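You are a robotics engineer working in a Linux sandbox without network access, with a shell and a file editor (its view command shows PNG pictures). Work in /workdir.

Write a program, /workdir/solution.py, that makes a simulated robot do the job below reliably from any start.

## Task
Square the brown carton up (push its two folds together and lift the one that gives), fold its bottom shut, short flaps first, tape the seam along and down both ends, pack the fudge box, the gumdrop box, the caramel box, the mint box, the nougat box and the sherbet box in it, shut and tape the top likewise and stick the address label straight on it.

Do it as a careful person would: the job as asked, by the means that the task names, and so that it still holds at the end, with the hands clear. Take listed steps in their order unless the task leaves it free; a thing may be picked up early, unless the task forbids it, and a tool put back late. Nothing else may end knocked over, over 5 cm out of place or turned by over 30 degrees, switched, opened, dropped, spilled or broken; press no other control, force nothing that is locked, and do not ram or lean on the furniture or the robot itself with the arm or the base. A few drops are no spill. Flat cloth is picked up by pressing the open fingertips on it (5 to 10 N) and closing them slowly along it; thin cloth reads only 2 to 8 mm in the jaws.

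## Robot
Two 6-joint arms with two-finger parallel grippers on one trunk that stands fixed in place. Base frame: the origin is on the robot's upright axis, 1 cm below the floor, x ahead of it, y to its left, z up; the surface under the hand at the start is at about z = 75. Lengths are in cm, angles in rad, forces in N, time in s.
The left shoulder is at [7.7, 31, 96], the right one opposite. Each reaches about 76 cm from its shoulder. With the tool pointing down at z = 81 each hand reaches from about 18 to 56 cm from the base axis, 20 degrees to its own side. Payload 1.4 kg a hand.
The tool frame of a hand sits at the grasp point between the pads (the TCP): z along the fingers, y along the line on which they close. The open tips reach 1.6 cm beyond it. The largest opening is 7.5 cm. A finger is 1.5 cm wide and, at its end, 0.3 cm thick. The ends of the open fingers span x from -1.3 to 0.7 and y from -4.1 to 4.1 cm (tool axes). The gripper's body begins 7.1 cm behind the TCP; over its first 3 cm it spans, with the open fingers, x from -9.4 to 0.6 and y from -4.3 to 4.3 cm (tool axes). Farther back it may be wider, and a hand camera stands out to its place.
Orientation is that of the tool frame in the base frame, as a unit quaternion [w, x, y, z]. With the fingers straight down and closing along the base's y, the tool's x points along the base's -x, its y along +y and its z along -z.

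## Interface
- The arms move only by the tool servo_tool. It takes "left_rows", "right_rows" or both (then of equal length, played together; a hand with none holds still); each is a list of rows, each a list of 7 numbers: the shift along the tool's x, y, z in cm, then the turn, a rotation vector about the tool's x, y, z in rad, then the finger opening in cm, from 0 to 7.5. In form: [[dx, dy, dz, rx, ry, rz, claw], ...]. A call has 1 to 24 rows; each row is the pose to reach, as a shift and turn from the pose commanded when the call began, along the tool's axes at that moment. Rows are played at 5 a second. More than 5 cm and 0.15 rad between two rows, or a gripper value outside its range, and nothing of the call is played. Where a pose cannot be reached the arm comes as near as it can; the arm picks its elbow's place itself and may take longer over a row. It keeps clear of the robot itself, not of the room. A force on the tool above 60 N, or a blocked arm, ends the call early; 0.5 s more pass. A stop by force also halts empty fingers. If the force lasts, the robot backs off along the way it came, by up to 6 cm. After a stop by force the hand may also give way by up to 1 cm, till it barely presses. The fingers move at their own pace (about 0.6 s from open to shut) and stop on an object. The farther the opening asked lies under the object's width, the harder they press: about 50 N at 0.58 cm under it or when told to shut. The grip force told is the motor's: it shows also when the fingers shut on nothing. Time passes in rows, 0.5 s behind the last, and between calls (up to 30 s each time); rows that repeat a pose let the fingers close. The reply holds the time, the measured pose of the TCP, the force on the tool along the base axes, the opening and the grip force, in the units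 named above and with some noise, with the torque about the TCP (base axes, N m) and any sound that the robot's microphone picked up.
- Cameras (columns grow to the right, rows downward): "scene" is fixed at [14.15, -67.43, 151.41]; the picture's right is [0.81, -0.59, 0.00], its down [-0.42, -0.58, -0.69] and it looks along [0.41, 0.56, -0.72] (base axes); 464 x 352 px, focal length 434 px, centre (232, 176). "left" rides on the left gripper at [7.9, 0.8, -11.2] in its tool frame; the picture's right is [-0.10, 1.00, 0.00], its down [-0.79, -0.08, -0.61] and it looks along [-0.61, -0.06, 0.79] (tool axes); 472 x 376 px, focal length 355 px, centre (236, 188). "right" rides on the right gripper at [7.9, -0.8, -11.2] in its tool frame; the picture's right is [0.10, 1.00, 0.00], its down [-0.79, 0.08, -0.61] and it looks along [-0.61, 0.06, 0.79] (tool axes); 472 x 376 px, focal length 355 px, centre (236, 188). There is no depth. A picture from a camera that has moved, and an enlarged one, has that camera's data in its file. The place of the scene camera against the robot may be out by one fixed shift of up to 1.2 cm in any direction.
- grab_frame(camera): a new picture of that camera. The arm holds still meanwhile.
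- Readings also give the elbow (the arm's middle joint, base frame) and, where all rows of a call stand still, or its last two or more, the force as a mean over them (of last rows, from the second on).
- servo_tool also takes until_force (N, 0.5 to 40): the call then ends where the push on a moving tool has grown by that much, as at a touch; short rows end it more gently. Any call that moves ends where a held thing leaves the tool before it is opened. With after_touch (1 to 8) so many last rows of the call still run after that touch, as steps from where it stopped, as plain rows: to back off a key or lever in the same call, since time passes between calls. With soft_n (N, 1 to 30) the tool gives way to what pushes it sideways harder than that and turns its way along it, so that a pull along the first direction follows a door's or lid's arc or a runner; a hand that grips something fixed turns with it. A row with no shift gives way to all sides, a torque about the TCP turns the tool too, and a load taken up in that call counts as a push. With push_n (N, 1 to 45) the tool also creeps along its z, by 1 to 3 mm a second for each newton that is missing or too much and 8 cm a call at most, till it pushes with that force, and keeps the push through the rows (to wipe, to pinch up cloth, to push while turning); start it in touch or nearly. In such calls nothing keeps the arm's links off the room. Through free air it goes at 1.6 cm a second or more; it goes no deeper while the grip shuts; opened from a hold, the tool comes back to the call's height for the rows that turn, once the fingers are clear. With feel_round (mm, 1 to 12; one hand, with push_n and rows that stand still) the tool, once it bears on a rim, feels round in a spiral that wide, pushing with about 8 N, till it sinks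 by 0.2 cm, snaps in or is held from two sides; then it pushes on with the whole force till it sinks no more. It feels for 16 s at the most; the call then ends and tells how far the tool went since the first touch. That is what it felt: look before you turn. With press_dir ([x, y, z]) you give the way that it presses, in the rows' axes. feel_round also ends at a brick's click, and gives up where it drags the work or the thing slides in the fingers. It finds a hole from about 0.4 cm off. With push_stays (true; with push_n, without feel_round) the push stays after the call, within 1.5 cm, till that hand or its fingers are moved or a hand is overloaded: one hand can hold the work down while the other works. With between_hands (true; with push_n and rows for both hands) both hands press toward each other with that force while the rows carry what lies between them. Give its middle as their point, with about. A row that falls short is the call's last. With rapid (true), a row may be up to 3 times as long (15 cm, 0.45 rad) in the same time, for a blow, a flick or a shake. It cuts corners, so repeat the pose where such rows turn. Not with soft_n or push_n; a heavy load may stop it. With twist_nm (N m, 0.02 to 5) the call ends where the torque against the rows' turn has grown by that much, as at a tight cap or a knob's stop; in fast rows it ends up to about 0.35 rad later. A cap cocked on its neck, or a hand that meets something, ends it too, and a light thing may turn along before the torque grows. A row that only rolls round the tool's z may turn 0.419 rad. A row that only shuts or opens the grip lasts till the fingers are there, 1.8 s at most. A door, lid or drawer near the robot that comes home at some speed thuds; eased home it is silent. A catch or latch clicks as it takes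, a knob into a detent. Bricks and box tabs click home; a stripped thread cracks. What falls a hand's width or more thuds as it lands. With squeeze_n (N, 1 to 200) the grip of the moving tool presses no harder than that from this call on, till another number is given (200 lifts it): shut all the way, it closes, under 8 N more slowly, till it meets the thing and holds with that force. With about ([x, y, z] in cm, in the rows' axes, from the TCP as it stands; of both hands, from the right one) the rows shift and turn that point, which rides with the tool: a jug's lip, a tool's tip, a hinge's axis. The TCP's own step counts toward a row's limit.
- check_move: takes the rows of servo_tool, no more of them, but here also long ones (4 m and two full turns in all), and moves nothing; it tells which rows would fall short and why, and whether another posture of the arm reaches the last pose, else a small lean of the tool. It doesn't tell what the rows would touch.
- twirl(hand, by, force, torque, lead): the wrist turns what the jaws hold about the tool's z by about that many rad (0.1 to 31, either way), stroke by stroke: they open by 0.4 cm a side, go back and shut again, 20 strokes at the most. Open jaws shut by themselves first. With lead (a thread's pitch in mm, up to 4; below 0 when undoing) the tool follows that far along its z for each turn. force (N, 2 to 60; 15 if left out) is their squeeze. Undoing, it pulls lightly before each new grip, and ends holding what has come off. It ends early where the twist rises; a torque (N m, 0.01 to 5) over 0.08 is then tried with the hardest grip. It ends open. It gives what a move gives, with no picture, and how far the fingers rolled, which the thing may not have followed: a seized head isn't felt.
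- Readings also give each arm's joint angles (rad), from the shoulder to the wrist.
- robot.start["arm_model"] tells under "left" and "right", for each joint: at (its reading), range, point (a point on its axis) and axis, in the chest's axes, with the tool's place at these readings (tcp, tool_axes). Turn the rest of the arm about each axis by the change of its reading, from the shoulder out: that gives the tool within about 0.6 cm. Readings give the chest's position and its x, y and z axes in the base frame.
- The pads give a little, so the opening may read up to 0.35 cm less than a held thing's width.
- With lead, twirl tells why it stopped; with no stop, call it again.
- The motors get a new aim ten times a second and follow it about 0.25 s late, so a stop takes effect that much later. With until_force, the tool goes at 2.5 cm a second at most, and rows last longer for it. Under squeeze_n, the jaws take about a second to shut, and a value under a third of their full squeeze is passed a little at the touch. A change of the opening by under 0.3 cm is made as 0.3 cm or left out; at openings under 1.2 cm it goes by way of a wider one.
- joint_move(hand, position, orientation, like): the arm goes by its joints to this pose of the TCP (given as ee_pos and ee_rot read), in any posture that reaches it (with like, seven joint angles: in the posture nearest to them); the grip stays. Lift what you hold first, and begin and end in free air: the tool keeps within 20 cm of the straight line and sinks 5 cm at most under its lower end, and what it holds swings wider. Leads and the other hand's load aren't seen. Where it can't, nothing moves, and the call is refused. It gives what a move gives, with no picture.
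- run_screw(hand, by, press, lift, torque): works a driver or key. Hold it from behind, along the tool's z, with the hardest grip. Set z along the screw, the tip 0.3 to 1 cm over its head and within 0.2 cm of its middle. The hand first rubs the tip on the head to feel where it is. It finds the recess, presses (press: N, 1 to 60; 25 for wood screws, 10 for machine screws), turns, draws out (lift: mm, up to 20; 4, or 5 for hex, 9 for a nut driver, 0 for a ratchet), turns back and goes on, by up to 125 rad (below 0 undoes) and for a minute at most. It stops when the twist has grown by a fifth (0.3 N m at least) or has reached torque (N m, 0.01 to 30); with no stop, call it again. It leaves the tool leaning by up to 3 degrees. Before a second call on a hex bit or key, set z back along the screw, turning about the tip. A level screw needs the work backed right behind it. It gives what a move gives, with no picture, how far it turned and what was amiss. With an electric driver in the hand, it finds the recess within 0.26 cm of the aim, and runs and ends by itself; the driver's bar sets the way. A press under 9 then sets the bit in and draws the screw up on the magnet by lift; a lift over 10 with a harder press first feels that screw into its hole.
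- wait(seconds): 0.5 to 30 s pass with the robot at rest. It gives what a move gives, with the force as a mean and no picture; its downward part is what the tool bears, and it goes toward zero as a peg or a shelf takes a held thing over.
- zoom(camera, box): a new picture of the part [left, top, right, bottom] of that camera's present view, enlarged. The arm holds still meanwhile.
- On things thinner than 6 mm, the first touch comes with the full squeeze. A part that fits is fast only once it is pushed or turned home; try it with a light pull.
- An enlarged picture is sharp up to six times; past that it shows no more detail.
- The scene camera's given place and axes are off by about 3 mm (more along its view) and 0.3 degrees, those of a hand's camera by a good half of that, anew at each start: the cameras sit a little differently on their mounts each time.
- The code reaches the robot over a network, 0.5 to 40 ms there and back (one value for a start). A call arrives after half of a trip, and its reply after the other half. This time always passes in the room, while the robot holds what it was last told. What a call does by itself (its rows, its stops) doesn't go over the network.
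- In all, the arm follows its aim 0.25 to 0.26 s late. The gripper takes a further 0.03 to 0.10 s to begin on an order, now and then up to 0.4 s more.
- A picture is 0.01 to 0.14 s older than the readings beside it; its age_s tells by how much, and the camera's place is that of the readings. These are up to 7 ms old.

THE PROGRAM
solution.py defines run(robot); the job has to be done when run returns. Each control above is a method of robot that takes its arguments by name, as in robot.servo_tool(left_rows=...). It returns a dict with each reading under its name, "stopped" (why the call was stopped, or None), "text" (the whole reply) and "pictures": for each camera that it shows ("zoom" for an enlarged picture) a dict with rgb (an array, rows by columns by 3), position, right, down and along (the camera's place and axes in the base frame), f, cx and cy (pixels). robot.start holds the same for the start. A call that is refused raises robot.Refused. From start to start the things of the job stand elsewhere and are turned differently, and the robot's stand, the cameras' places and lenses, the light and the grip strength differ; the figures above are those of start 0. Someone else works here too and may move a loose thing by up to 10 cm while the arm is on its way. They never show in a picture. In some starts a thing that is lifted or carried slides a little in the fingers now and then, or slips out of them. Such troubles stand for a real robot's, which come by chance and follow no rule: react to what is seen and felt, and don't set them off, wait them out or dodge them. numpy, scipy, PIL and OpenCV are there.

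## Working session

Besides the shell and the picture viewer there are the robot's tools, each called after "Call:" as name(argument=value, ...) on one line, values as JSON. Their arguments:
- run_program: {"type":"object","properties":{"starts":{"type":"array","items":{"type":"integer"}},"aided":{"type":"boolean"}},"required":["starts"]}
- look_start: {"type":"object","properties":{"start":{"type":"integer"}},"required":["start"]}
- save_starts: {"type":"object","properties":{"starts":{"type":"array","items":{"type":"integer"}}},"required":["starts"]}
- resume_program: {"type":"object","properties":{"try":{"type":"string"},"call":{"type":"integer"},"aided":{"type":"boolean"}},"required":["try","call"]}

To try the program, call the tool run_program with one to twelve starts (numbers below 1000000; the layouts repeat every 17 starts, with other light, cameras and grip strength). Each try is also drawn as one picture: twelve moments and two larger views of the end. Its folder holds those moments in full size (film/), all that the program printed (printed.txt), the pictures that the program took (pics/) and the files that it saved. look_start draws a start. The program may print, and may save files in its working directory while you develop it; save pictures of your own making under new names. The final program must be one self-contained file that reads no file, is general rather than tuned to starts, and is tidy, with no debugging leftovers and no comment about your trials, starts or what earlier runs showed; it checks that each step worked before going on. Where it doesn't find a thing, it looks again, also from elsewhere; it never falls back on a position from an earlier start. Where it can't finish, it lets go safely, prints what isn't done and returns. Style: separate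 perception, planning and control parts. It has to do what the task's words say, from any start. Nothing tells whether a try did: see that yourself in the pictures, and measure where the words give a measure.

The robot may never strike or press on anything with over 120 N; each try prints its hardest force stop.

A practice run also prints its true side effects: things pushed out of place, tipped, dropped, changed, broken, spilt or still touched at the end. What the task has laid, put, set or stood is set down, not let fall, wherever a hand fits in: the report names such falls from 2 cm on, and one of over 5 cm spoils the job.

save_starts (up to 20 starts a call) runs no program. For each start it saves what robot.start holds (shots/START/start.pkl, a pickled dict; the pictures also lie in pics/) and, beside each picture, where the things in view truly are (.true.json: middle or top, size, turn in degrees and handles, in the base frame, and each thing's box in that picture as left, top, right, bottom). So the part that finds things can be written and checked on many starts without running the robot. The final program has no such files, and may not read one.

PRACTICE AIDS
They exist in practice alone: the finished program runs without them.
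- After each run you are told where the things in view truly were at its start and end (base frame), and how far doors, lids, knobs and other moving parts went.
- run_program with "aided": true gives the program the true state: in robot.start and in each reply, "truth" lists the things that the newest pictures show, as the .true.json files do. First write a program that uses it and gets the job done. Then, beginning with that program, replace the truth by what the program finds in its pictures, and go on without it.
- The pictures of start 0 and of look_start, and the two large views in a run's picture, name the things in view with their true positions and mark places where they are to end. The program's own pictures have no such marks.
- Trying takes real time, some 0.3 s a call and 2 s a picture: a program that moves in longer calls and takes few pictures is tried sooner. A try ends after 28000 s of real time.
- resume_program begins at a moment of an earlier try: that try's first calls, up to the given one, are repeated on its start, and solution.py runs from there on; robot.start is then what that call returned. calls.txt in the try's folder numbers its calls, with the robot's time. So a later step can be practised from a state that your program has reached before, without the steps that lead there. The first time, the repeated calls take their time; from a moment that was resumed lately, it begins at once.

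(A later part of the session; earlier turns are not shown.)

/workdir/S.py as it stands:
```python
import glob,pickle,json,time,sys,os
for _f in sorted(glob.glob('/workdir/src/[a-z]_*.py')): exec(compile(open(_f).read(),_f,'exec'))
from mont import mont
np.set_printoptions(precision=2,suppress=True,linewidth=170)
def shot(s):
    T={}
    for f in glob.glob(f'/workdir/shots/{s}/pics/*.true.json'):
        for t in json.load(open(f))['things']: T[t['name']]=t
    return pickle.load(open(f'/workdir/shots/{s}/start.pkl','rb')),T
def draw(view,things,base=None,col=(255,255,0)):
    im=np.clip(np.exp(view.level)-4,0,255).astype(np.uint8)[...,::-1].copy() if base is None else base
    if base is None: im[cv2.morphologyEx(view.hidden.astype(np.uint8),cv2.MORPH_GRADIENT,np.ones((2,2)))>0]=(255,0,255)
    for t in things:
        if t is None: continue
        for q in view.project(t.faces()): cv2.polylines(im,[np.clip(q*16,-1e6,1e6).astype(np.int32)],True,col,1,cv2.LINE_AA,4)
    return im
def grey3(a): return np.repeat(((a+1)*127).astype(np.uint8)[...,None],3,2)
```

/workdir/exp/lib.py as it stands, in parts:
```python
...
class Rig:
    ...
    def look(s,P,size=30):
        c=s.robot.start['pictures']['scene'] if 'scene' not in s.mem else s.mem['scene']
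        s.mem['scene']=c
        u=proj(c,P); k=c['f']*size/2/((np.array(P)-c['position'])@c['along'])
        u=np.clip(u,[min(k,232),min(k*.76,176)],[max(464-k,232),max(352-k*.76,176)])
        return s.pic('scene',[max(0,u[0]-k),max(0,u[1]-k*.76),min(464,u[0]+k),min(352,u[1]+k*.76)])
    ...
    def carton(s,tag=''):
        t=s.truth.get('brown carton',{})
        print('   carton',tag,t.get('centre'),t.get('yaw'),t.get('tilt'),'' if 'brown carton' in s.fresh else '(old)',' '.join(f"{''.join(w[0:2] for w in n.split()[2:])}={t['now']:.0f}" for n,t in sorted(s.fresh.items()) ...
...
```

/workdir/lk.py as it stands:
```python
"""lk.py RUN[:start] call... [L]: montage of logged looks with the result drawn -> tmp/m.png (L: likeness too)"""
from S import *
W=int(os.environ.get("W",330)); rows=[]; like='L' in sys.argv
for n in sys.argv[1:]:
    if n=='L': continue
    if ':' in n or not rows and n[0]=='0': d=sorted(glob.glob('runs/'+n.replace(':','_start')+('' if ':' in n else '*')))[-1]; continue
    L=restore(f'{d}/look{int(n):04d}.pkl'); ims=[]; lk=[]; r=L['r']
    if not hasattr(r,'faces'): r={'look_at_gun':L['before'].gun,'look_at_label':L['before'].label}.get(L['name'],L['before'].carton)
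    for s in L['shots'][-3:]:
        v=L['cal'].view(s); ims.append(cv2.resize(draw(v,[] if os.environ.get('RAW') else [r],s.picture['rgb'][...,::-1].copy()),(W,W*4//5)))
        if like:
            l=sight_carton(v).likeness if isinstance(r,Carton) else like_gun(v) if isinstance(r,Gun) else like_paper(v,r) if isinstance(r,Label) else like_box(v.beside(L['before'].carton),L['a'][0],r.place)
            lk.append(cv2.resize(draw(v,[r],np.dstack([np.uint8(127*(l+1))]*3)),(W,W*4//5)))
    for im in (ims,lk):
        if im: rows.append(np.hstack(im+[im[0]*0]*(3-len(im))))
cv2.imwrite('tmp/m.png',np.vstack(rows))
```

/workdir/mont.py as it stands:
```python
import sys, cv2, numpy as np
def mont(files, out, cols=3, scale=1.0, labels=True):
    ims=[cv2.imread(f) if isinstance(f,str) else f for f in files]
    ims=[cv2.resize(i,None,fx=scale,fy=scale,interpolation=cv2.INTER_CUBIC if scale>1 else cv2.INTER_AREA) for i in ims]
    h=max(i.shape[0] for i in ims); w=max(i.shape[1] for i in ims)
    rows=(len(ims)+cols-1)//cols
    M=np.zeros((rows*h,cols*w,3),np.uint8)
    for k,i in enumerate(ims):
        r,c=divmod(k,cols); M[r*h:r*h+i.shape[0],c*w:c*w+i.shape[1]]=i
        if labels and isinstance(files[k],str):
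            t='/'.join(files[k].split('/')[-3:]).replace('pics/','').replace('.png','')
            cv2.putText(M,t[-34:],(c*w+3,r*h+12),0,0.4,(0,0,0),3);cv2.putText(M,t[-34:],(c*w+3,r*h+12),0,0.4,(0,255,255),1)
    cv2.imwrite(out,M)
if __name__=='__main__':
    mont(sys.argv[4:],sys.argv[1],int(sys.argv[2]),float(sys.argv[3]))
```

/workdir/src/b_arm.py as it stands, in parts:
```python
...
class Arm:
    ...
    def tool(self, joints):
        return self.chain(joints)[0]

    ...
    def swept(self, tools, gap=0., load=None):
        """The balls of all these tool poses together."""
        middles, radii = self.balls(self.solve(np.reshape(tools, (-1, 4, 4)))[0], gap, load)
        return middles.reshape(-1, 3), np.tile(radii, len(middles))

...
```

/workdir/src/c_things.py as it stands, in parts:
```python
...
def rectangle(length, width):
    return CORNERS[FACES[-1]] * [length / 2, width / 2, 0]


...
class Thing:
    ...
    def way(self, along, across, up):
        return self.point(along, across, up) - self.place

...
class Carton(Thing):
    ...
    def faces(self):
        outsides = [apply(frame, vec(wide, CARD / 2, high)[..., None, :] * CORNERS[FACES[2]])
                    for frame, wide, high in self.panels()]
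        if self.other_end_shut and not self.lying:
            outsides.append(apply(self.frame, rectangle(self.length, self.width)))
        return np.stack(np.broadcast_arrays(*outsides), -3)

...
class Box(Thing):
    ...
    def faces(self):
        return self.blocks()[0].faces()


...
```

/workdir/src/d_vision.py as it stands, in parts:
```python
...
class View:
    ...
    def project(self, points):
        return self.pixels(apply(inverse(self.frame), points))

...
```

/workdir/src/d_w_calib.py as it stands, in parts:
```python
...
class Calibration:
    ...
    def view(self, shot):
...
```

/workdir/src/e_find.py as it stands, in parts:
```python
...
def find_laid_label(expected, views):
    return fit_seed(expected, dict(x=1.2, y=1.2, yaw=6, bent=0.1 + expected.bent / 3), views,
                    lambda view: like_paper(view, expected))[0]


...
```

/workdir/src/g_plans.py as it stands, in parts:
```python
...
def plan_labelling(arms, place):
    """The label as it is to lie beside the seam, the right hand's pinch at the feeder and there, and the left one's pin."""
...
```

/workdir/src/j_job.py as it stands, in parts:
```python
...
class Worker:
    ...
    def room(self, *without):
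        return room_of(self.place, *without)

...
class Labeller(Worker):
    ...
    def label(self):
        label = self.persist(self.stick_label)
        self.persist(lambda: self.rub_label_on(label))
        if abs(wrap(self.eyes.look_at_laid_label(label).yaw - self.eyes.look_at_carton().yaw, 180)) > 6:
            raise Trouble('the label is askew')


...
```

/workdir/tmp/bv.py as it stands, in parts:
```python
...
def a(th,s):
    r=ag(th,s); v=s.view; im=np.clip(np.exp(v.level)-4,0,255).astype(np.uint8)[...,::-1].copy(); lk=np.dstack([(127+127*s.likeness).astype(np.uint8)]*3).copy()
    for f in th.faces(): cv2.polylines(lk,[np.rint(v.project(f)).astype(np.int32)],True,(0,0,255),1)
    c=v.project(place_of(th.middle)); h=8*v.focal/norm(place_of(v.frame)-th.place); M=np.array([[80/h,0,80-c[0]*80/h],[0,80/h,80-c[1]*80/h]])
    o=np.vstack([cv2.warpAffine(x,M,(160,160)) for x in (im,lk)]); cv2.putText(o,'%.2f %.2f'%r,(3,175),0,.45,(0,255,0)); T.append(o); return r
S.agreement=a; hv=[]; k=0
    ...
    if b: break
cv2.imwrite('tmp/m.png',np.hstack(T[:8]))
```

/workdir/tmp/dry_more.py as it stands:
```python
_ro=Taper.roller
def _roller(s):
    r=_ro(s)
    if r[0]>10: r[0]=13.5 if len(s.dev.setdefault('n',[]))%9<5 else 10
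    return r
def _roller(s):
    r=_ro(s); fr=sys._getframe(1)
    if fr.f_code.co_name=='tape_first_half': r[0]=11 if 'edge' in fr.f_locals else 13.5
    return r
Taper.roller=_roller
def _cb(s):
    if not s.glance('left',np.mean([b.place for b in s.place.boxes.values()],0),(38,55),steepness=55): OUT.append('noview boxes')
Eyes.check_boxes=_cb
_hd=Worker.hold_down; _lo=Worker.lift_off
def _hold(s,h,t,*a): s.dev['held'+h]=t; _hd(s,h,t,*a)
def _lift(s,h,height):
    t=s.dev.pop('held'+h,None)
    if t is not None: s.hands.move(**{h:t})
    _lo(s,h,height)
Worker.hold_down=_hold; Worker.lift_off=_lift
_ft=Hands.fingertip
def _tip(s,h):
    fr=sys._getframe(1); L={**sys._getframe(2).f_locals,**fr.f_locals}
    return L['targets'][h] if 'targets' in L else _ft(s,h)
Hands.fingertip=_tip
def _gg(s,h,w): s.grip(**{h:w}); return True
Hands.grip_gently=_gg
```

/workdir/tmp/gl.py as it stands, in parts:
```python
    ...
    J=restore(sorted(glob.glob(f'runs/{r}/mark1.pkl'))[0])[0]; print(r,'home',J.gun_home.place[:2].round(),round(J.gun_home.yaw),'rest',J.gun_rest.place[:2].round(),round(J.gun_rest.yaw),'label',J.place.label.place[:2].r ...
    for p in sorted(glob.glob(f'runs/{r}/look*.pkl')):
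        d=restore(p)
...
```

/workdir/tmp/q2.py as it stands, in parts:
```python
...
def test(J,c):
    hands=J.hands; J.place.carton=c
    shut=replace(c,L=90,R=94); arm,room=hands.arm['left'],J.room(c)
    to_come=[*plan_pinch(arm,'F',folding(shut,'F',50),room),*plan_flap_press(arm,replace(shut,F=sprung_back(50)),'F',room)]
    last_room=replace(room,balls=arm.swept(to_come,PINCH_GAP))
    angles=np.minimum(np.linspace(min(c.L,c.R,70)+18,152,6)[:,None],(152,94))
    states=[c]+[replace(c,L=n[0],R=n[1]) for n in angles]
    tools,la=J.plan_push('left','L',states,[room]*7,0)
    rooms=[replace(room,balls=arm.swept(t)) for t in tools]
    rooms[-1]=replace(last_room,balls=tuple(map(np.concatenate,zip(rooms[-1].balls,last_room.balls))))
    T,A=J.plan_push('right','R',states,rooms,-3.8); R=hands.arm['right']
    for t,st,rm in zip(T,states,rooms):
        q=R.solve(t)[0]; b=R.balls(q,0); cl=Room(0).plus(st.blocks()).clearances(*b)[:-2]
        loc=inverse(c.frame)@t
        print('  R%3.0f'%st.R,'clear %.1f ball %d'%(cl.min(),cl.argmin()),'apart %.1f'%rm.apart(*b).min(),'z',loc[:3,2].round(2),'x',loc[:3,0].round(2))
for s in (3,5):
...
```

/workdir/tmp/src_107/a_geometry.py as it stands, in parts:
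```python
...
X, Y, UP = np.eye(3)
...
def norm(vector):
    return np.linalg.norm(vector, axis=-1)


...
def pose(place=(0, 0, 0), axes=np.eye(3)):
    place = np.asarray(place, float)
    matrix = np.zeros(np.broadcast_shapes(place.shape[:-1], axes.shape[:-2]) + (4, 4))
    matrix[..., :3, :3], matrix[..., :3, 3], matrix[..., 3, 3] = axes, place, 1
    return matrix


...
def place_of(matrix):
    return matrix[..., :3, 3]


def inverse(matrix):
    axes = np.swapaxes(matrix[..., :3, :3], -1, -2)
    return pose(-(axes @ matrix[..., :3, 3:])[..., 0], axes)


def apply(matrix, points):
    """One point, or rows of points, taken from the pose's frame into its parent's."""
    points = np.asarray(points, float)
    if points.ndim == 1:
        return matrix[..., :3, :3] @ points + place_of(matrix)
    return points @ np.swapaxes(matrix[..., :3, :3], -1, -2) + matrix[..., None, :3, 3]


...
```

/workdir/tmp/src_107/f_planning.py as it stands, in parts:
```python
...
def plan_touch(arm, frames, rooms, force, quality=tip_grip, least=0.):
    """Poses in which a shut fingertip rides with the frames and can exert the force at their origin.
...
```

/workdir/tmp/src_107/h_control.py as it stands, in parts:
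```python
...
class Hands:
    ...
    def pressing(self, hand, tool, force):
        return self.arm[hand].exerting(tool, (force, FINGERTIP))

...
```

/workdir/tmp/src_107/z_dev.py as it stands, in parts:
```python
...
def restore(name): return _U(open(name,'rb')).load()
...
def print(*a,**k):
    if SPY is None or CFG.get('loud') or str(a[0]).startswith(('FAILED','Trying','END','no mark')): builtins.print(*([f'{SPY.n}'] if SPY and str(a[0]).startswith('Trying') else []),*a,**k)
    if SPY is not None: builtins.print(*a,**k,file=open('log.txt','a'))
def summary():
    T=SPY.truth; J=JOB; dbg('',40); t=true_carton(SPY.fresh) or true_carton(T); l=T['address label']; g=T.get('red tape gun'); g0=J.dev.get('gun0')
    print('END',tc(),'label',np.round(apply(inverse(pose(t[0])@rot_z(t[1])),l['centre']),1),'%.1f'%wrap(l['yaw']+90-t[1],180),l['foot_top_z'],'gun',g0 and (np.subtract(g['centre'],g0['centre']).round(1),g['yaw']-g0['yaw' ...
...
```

```bash
cd /workdir
for s in 120 132 127 131 119; do echo == $s; sed -n '/^#19/,$p' runs/108_start$s/log.txt | grep -v "let_go\|draw_back\|sync" | cut -c1-150 | sed 's/ lag [^F]*F/ F/g' | head -24; done
```

```text
== 120
#19 tape the top @1229 8s
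  1234 see(46.1,-7.6,-41) c90 N90 R103 F90 L88 | T(45.9,-7.6,-41) t0 c89 bt90 ft90 lt90 rt90
   1239 label (62.3,-41.0,-4.5) b0 (array([ 62.2, -41. ,  82.1]), -5.0, [81.6, 81.7])
   1243 . take_label:6 | r tip 31.1 -17.3 7.5 F -1 -1 2 g4.0/0
   1245 . take_label:8 | r tip 32.9 -15.9 17.0 F 1 1 -2 g0.0/59
   1248 . lay_label:6 | r tip -3.8 -4.1 11.5 F -1 1 1 g0.0/59
   1252 label (43.6,-9.8,-40.3) b18 (array([ 43.8, -10. ,  86. ]), -41.0, [84.6, 86.7])
   1254 . hold_down:5 | l tip 3.9 -3.6 13.6 F 1 0 0 g0.0/40 | r tip -3.8 -4.1 11.4 F 1 0 0 g0.0/59
   1255 . hold_down:8 | l tip 3.4 -3.4 10.3 F -4 1 11 g0.0/39 | r tip -3.8 -4.2 11.5 F -0 0 2 g0.0/59
   [1256] right hand out of reach, approached as far as the arm can: row 9 (row 9: the arm would meet the other arm; short by 0.5 cm and 0.0 rad)
   1256 . stick_label:10 | l tip 3.4 -3.4 10.3 F -2 -0 10 g0.0/40 | r tip -5.7 -4.3 12.3 F 2 -3 -0 g1.4/0
   1257 . lift_off:4 | l tip 3.6 -3.5 10.7 F -1 1 -1 g0.0/40
Trying again: the label is not on the carton
Trying again: the label is not on the carton
Trying again: the label is not on the carton
FAILED stick the label on 1299 Trouble('the label is not on the carton') look_at_laid_label:2187 < g:3180 < g:3214 < rub_label_on:3067 < <lambda>:3079
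   1300 end T(46.0,-8.0,-40) t0 c89 bt90 ft90 lt90 rt90
== 132
#19 tape the top @1175 3s
  1180 see(46.0,-6.8,-41) c91 N90 R101 F90 L92 | T(45.9,-6.7,-41) t0 c89 bt90 ft90 lt93 rt90
   1185 label (56.0,-41.3,-5.4) b0 (array([ 56.1, -41.1,  80.9]), -5.0, [80.5, 80.7])
   1189 . take_label:6 | r tip 27.1 -22.0 7.6 F -2 -2 1 g4.0/0
   1191 . take_label:8 | r tip 29.0 -20.6 17.2 F 0 -1 -1 g0.0/58
   1194 . lay_label:6 | r tip -3.7 -4.2 11.5 F 0 -2 0 g0.0/58
   1198 label (43.6,-9.9,-39.6) b20 (array([43.8, -9.8, 84.9]), -40.0, [83.5, 85.7])
   1200 . hold_down:5 | l tip 4.4 -3.9 13.7 F -2 2 0 g0.0/40 | r tip -3.7 -4.2 11.5 F 1 -2 1 g0.0/58
   1201 . hold_down:8 | l tip 3.9 -3.6 10.1 F -3 1 10 g0.0/41 | r tip -3.7 -4.2 11.5 F 0 -1 1 g0.0/58
   [1202] right hand out of reach, approached as far as the arm can: row 8 (row 8: the arm would meet the other arm; short by 0.7 cm and 0.0 rad)
   1202 . stick_label:10 | l tip 3.9 -3.6 10.1 F -4 1 11 g0.0/41 | r tip -5.1 -4.4 12.1 F 3 -1 0 g1.4/0
   1203 . lift_off:4 | l tip 4.1 -3.7 10.5 F -3 -1 -1 g0.0/40
Trying again: the label is not on the carton
Trying again: the label is not on the carton
Trying again: the label is not on the carton
FAILED stick the label on 1245 Trouble('the label is not on the carton') look_at_laid_label:2187 < g:3180 < g:3214 < rub_label_on:3067 < <lambda>:3079
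   1246 end T(45.8,-7.3,-38) t0 c89 bt90 ft90 lt93 rt90
== 127
#19 tape the top @1083 4s
  1088 see(43.4,-6.3,-39) c89 N90 R101 F90 L78 | T(43.4,-6.3,-40) t0 c91 bt90 ft90 lt90 rt90
   1093 label (58.8,-50.5,-42.2) b0 (array([ 58.5, -50.4,  83. ]), -42.0, [82.3, 82.4])
   1097 . take_label:6 | r tip 36.1 -24.4 6.9 F -4 -1 1 g4.0/0
   1099 . take_label:8 | r tip 38.4 -24.3 16.5 F 3 1 -2 g0.0/50
   1101 . lay_label:6 | r tip -3.8 -4.3 11.5 F 0 -1 3 g0.0/50
Trying again: the label is not on the carton
  1114 see(43.5,-6.3,-40) c89 N90 R101 F90 L78 | T(43.4,-6.3,-40) t0 c91 bt90 ft90 lt90 rt90
Trying again: the label is not to be seen
  1140 see(43.5,-6.3,-40) c89 N90 R101 F90 L78 | T(43.4,-6.3,-40) t0 c91 bt90 ft90 lt90 rt90
Trying again: the label is not to be seen
FAILED stick the label on 1161 Trouble('the label is not to be seen') look_for:2149 < look_at_label:2177 < g:3180 < g:3214 < stick_label:3052
   1162 end (no truth)
== 131
#19 tape the top @1057 4s
  1062 see(44.8,-6.1,-40) c90 N90 R97 F90 L90 | T(44.8,-6.0,-40) t0 c88 bt90 ft90 lt90 rt90
   1067 label (49.0,-52.5,-6.8) b0 (array([ 48.4, -52.1,  81.9]), -6.0, [81.7, 81.8])
   1072 . take_label:6 | r tip 29.9 -35.2 7.1 F -1 -0 1 g4.0/0
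   1074 . take_label:8 | r tip 31.9 -33.8 16.7 F 2 1 -2 g0.0/52
   1076 . lay_label:6 | r tip -3.8 -4.3 11.3 F -0 -3 1 g0.0/51
   1081 label (42.2,-9.0,-39.6) b15 (array([42.5, -9. , 85.9]), -39.0, [84.7, 86.6])
   1084 . hold_down:5 | l tip 4.4 -3.8 13.8 F 3 1 2 g0.0/38 | r tip -3.8 -4.3 11.4 F 0 -1 1 g0.0/51
   1085 . hold_down:8 | l tip 3.6 -3.8 10.1 F -2 2 11 g0.0/37 | r tip -3.8 -4.3 11.3 F 1 -1 0 g0.0/51
   [1086] right hand out of reach, approached as far as the arm can: row 12 (row 12: the arm would meet the other arm; short by 0.8 cm and 0.0 rad)
   1086 . stick_label:10 | l tip 3.6 -3.9 10.1 F -0 0 10 g0.0/38 | r tip -7.2 -4.3 12.7 F 1 -1 0 g1.4/0
   1087 . lift_off:4 | l tip 3.8 -4.0 10.5 F -3 -0 -2 g0.0/38
   1096 label (42.1,-8.9,-38.6) b-0 (array([42.4, -8.8, 84.9]), -39.0, [84.7, 84.7])
   1099 . rub_label_on:11 | l tip -6.4 -4.1 12.3 F -0 0 -2 g0.0/38
   1101 . rub_label_on:11 | l tip -6.4 -2.7 12.1 F -2 3 -1 g0.0/38
   1103 . rub_label_on:11 | l tip -6.3 -5.7 12.1 F 1 -1 0 g0.0/37
   1105 . rub_label_on:11 | l tip -6.4 -1.3 12.2 F 1 -1 -2 g0.0/37
   1107 . rub_label_on:11 | l tip -6.3 -7.3 12.4 F -2 3 1 g0.0/38
   1111 label (38.6,-12.4,-36.1) b-0 (array([24.5, 10.7, 84.9]), -78.0, [84.7, 84.7])
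  1126 see(28.1,11.3,-79) c91 N90 R181 F90 L184 | T(28.3,11.3,-80) t0 c88 bt90 ft90 lt90 rt90
FAILED stick the label on 1126 Trouble('the label is askew') label:3081 < run:3268
   1127 end T(28.3,11.3,-80) t0 c88 bt90 ft90 lt90 rt90
== 119
#19 tape the top @1157 4s
  1162 see(47.3,-6.5,-37) c90 N90 R98 F90 L91 | T(47.2,-6.7,-37) t0 c89 bt90 ft90 lt92 rt90
   1168 label (63.6,-40.3,-3.7) b0 (array([ 63.5, -40.2,  82.7]), -4.0, [82.4, 82.5])
   1172 . take_label:6 | r tip 30.2 -19.6 7.4 F -2 -1 2 g4.0/0
   1174 . take_label:8 | r tip 32.1 -18.3 16.7 F -0 -1 -1 g0.0/50
   1176 . lay_label:6 | r tip -3.8 -4.4 11.4 F -1 0 1 g0.0/50
   1178 label (44.8,-9.2,-36.7) b14 (array([45. , -9.4, 86.5]), -37.0, [85.4, 87.1])
   1180 . hold_down:5 | l tip 4.1 -3.6 13.7 F -5 -1 0 g0.0/38 | r tip -3.8 -4.3 11.4 F -1 0 1 g0.0/50
   1181 . hold_down:8 | l tip 3.5 -3.6 10.3 F 0 3 12 g0.0/39 | r tip -3.8 -4.3 11.4 F -0 -1 -1 g0.0/50
   [1182] right hand out of reach, approached as far as the arm can: row 14 (row 14: the arm would meet the other arm; short by 0.8 cm and 0.017 rad)
   1182 . stick_label:10 | l tip 3.5 -3.6 10.3 F -0 1 12 g0.0/39 | r tip -7.8 -4.5 13.0 F 0 -2 0 g1.4/0
   1183 . lift_off:4 | l tip 4.0 -3.6 11.4 F 5 0 -0 g0.0/38
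   1191 label (44.9,-9.2,-36.7) b0 (array([44.9, -9.3, 85.7]), -37.0, [85.4, 85.5])
   1194 . rub_label_on:11 | l tip -6.1 -3.8 12.4 F -1 1 -1 g0.0/39
   1196 . rub_label_on:11 | l tip -6.1 -2.3 12.5 F -0 0 -2 g0.0/39
   1198 . rub_label_on:11 | l tip -6.1 -5.4 12.4 F -1 1 -2 g0.0/38
   1200 . rub_label_on:11 | l tip -6.1 -0.6 12.5 F -0 0 -2 g0.0/39
   1202 . rub_label_on:11 | l tip -6.2 -6.7 12.4 F 1 1 1 g0.0/39
   1206 label (44.7,-9.2,-36.5) b0 (array([44.8, -9.2, 85.7]), -37.0, [85.4, 85.5])
  1211 see(47.2,-6.5,-38) c90 N90 R98 F90 L91 | T(47.2,-6.6,-37) t0 c89 bt90 ft90 lt92 rt90
#20 stick the labe @1211 4s
   1219 . take_gun:14 | r tip 24.9 -54.4 5.6 F -0 0 2 g7.5/0
   1221 . take_gun:17 | r tip 25.1 -54.6 0.4 F -1 -0 2 g7.5/0
   1223 . take_gun:21 | r tip 25.1 -54.3 10.2 F 1 -1 -6 g2.2/50
```

```bash
cd /workdir && export PYTHONPATH=$PYTHONPATH:. OMP_NUM_THREADS=1 OPENBLAS_NUM_THREADS=1; grep -h "out of reach" runs/108_*/log.txt runs/100_*/log.txt | sed 's/.*(row [0-9]*: //; s/; short.*//' | sort | uniq -c; for d in runs/108_* runs/100_*; do grep -A1 "out of reach" $d/log.txt | grep -v "out of reach\|^--" | awk '{print $3}'; done | sort | uniq -c; cat > tmp/t3.py <<'E'
from dry import *
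for r,back in (('108_start120',1.9),('108_start132',1.4),('108_start131',3.4),('108_start119',4)):
    J=restore(f'runs/{r}/mark19.pkl')[0]; P=J.place; A=J.hands.arm
    L=[restore(p) for p in sorted(glob.glob(f'runs/{r}/look*.pkl'))]; i=[d['name'] for d in L].index('look_at_label'); P.label=L[i]['r']; P.carton=L[i]['before'].carton
    goal,pick,put,pin=plan_labelling(A,P)
    aim=J.hands.pressing('left',pin,-8*UP); t=pose(goal.way(-back,0,2))@put
    m1,r1=A['left'].swept(aim[None],0); m2,r2=A['right'].swept(t[None],1.4); D=cdist(m1,m2)-r1[:,None]-r2; i,j=np.unravel_index(D.argmin(),D.shape)
    K=inverse(P.carton.frame)
    print(r,'apart %.1f'%D.min(),i,j,'right z',(K@put)[:3,2].round(2),'x',(K@put)[:3,0].round(2),'left z',(K@pin)[:3,2].round(2),'x',(K@pin)[:3,0].round(2),apply(K,m1[i]).round(),apply(K,m2[j]).round())
E
python3 tmp/t3.py; W=400 python3 lk.py 108:127 1105 1106 1107 1108 2>&1 | tail -2; ls runs/108_start127/look11*
```

```text
      5 the arm can't take that pose from this posture
      7 the arm would meet the other arm
      1 move_box:10
      7 stick_label:10
      4 unpinch:3
108_start120 apart 0.2 5 8 right z [ 0.9   0.13 -0.42] x [ 0.12 -0.99 -0.06] left z [ 0.47 -0.3  -0.83] x [-0.06 -0.95  0.31] [-22.   4.  32.] [-23.  -2.  28.]
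108_start132 apart 1.0 5 8 right z [ 0.9   0.13 -0.42] x [ 0.12 -0.99 -0.06] left z [ 0.45 -0.34 -0.83] x [-0.23 -0.94  0.26] [-20.   5.  33.] [-22.  -2.  28.]
108_start131 apart 1.1 4 8 right z [ 0.86  0.13 -0.5 ] x [ 0.11 -0.99 -0.07] left z [ 0.41 -0.35 -0.84] x [-0.12 -0.94  0.33] [-24.   4.  35.] [-23.  -2.  29.]
108_start119 apart 1.4 4 8 right z [ 0.9   0.13 -0.42] x [ 0.12 -0.99 -0.06] left z [ 0.45 -0.33 -0.83] x [-0.12 -0.94  0.31] [-26.   5.  33.] [-25.  -2.  28.]
                                 ~~~~^^^^^^^^^^^
FileNotFoundError: [Errno 2] No such file or directory: 'runs/108_start127/look1105.pkl'
runs/108_start127/look1104.pkl
runs/108_start127/look1114.pkl
runs/108_start127/look1130.pkl
runs/108_start127/look1140.pkl
runs/108_start127/look1156.pkl
```

```bash
cd /workdir && export PYTHONPATH=$PYTHONPATH:. OMP_NUM_THREADS=1 OPENBLAS_NUM_THREADS=1; cat > tmp/t3.py <<'E'
from dry import *
for r in ('108_start131','108_start119','100_start105','100_start112','100_start118'):
    J=restore(f'runs/{r}/mark19.pkl')[0]; A=J.hands.arm
    L=[restore(p) for p in sorted(glob.glob(f'runs/{r}/look*.pkl'))]; label=[d for d in L if d['name']=='look_at_laid_label'][1]['r']
    corners = label.face @ pose(rectangle(label.LENGTH + 1, label.WIDTH - 1))
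    for least in (0,0.05,0.1):
      try: tool = plan_touch(A['left'], corners, J.room(), -7 * UP, tip_glide,least)[0]; print(r,least,(-UP@tool[:3,:3]).round(2),(inverse(label.frame)@tool)[:3,2].round(2))
      except NoWay: print('noway')
E
python3 tmp/t3.py; cat > tmp/lv.py <<'E'
from S import *
import S,sys
d=restore(sys.argv[1]); e=d['a'][0]; t=d['truth'].get('address label'); print(e, t and (apply(d['G'],t['centre']),t['yaw']+90))
ag=S.agreement; T=[]
def a(th,s):
    r=ag(th,s); v=s.view; im=np.clip(np.exp(v.level)-4,0,255).astype(np.uint8)[...,::-1].copy(); lk=np.dstack([(127+127*s.likeness).astype(np.uint8)]*3).copy()
    for f in th.faces(): cv2.polylines(lk,[np.rint(v.project(f)).astype(np.int32)],True,(0,0,255),1)
    c=v.project(place_of(th.face)); h=10*v.focal/norm(place_of(v.frame)-place_of(th.face)); M=np.array([[100/h,0,100-c[0]*100/h],[0,100/h,100-c[1]*100/h]])
    o=np.vstack([cv2.warpAffine(x,M,(200,200)) for x in (im,lk)]); cv2.putText(o,'%.2f %.2f'%r,(3,215),0,.45,(0,255,0)); T.append(o); return r
S.agreement=a; hv=[]
for sh in d['shots']:
    v=d['cal'].view(sh)
    if sh.camera!='scene': hv.append(v); continue
    del T[:]; print(find_laid_label(e,hv+[v]))
cv2.imwrite('tmp/m.png',np.hstack(T[:6]))
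E
python3 tmp/lv.py runs/108_start127/look1104.pkl | sed 's/np.float64//g' | cut -c1-200
```

```text
108_start131 0 [0.9  0.29 0.33] [ 0.5   0.8  -0.33]
108_start131 0.05 [0.9  0.29 0.33] [ 0.5   0.8  -0.33]
108_start131 0.1 [0.9  0.29 0.33] [ 0.5   0.8  -0.33]
108_start119 0 [0.89 0.21 0.4 ] [ 0.7  0.6 -0.4]
108_start119 0.05 [0.89 0.21 0.4 ] [ 0.7  0.6 -0.4]
108_start119 0.1 [0.89 0.21 0.4 ] [ 0.7  0.6 -0.4]
100_start105 0 [0.78 0.04 0.62] [ 0.77 -0.15 -0.62]
noway
noway
100_start112 0 [0.89 0.21 0.4 ] [ 0.7  0.6 -0.4]
100_start112 0.05 [0.89 0.21 0.4 ] [ 0.7  0.6 -0.4]
100_start112 0.1 [0.89 0.21 0.4 ] [ 0.7  0.6 -0.4]
100_start118 0 [0.81 0.43 0.4 ] [-0.53 -0.75 -0.4 ]
noway
noway
Label(x=(40.84405529052591), y=(-9.48586857710135), table=(75.36903923219951), yaw=(-39.45276433461513), scale=1.0, height=(10.387918078506472), bent=18) (array([41.1 , -9.53, 87.07]), -40.0)
None
NoneTraceback (most recent call last):
  File "/workdir/tmp/lv.py", line 15, in <module>
    cv2.imwrite('tmp/m.png',np.hstack(T[:6]))
                            ~~~~~~~~~^^^^^^^
    return _nx.concatenate(arrs, 1, dtype=dtype, casting=casting)
           ~~~~~~~~~~~~~~~^^^^^^^^^^^^^^^^^^^^^^^^^^^^^^^^^^^^^^^
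ValueError: need at least one array to concatenate
```

View /workdir/tmp/m.png

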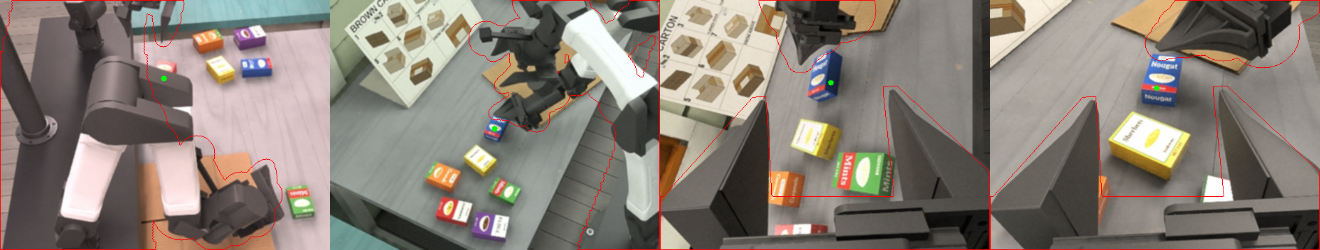

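```bash
cd /workdir && export PYTHONPATH=$PYTHONPATH:. OMP_NUM_THREADS=1 OPENBLAS_NUM_THREADS=1; cat > tmp/sv.py <<'E'
"""show the shots of a saved look with their hidden masks: sv.py look.pkl [first last]"""
from S import *
import sys
d=restore(sys.argv[1]); T=[]; a=[int(x) for x in sys.argv[2:]] or [0,5]
print([sh.camera for sh in d['shots']])
for sh in d['shots'][a[0]:a[1]]:
    v=d['cal'].view(sh); im=sh.picture['rgb'][...,::-1].copy()
    cv2.drawContours(im,cv2.findContours(v.hidden.astype(np.uint8),cv2.RETR_LIST,cv2.CHAIN_APPROX_NONE)[0],-1,(0,0,255),1); T.append(cv2.resize(im,(330,250)))
cv2.imwrite('tmp/m.png',np.hstack(T))
E
rm -f tmp/m.png; python3 tmp/sv.py runs/108_start127/look1104.pkl
```

```text
['right', 'scene', 'scene']
```

View /workdir/tmp/m.png

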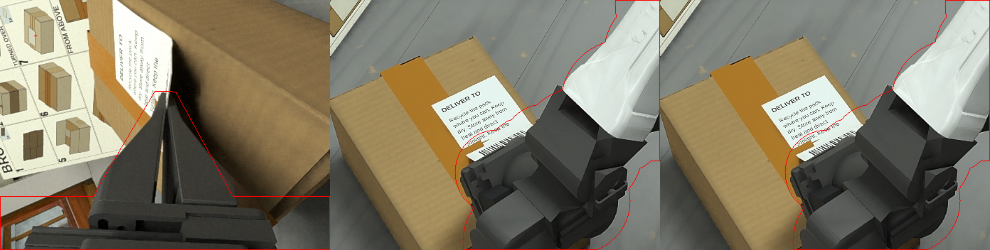

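```bash
cd /workdir && wc -l src/*.py && cat dev.json && ./show plan_labelling Labeller
```

```text
   163 src/a_geometry.py
   145 src/b_arm.py
   259 src/c_things.py
   233 src/d_vision.py
   100 src/d_w_calib.py
   223 src/e_find.py
   174 src/f_planning.py
   485 src/g_plans.py
   200 src/h_control.py
   238 src/i_eyes.py
   897 src/j_job.py
   165 src/z_dev.py
  3282 total
{"split":["roll_over"]}
# g_plans.py
def plan_labelling(arms, place):
    """The label as it is to lie beside the seam, the right hand's pinch at the feeder and there, and the left one's pin."""
    label, carton = place.label, place.carton
    tilt, slant, flip, turn, half = grid([20, 25, 30, 35], np.arange(-60, 61, 7.5), [0, 180], [0, 180], [-1, 1])
    x, y, _ = carton.point(0, half * 0.24 * carton.width, 0).T
    goals = Label(x, y, place.table, carton.yaw + turn, height=carton.top)
    picks, puts = label_pinch(label.face, tilt, slant, flip), label_pinch(goals.face, tilt, slant, flip)
    paths = [np.stack([pose(lying.way(along, 0, up)) @ pinch for along, up in ((-4.5, 0), (0, 0), (2, 8), (-4, 5))], 1)
             for lying, pinch in ((label, picks), (goals, shift(z=0.8) @ puts))]
    rooms = room_of(place, label).plus(label.blocks()[:1]), room_of(place)
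    comfort = np.minimum(*(rate_paths(arms['right'], path, room, 0) for path, room in zip(paths, rooms)))
    merit = np.minimum(comfort, 0.15) - 0.006 * tilt - 0.002 * np.abs(slant)
    while True:
        best = best_of(merit, 'bring the label onto the carton')
        room = replace(room_of(place), balls=arms['right'].swept(paths[1][best, :2], 2))
        with contextlib.suppress(NoWay):
            pin = plan_hold(arms['left'], apply(goals.face[best], LABEL_PIN * X), room, 8, 4)
            return goals.moved_to(goals.frame[best]), picks[best], puts[best], pin
        merit[best] = -np.inf
# j_job.py
class Labeller(Worker):
    """Sticks the label on the carton's top. Its glue takes only where it is pressed."""
    RUB = 7

    def take_label(self, pick):
        hands, label = self.hands, self.place.label
        hands.grip(right=4)
        hands.travel('right', pose(label.way(-4.5, 0, 0)) @ pick, self.room())
        if not self.eyes.still_there(self.eyes.close_up(place_of(label.face), 30), label, lambda view: like_paper(view, label)):
            raise Trouble('the label has been moved')
        hands.move(right=pick, step=1)
        hands.pinch('right')
        hands.move(right=peeling(label, pick, [2, 4, 6, 9.5]), step=0.6)

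    def lay_label(self, goal, put):
        """Unroll it from its far end, again if it comes to lie askew; gives it as it lies, and the pinch."""
        hands, heights = self.hands, [8.5, 6.2, 5, 4, 3, 2, 1]
        self.give_way('left', [put])
        hands.travel('right', peeling(goal, put, heights[0] + 2), self.room().plus(self.place.carton.blocks(), spare=5), step=3)
        for tries_left in (2, 1, 0):
            hands.move(right=peeling(goal, put, heights), step=0.6)
            label = self.eyes.look_at_laid_label(replace(goal, bent=18))
            if label.is_near(goal, 1, 2.5) or not tries_left:
                return replace(label, bent=0), put
            hands.move(right=peeling(goal, put, heights[::-1]), step=0.6)
            put = goal.frame @ inverse(label.frame) @ put

    def stick_label(self):
        hands = self.hands
        self.eyes.look_at_carton()
        self.eyes.look_at_label()
        goal, pick, put, pin = plan_labelling(hands.arm, self.place)
        self.take_label(pick)
        label, put = self.lay_label(goal, put)
        pin = fingertip_at(label.point(LABEL_PIN, 0, label.height), pin)
        self.hold_down('left', pin, 8, 0, 4)
        hands.gap['right'], hands.pinching['right'] = 1.4, False
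        hands.move(right=pose(label.way([0, 0, 0, -2, -4, -4], 0, [1.3, 1.5, 1.5, 1.8, 2.5, 6])) @ put, step=0.5)
        self.lift_off('left', 4)
        return label

    def rub_label_on(self, label):
        """Stroke it with the left fingertip, away from where it already sticks and from its middle line outward."""
        hands = self.hands
        self.clear_hands()
        label = self.eyes.look_at_laid_label(label)
        corners = label.face @ pose(rectangle(label.LENGTH + 1, label.WIDTH - 1))
        tool = plan_touch(hands.arm['left'], corners, self.room(), -self.RUB * UP, tip_glide)[0]
        hands.travel('left', fingertip_at(label.point(LABEL_PIN, 0, label.height + 4), tool), self.room())
        for across in (0, 1.5, -1.5, 3, -3):
            tools = fingertip_at(label.point([5, 5, 5, -6, -6], [0, 0, across, across, across], label.height), tool)
            above = shift(z=1.8) @ tools
            hands.move(left=[above[0], *hands.pressing('left', tools, -self.RUB * UP), above[-1]], step=0.9)
        hands.draw_back('left', 4, UP)

    def label(self):
        label = self.persist(self.stick_label)
        self.persist(lambda: self.rub_label_on(label))
        if abs(wrap(self.eyes.look_at_laid_label(label).yaw - self.eyes.look_at_carton().yaw, 180)) > 6:
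            raise Trouble('the label is askew')
```

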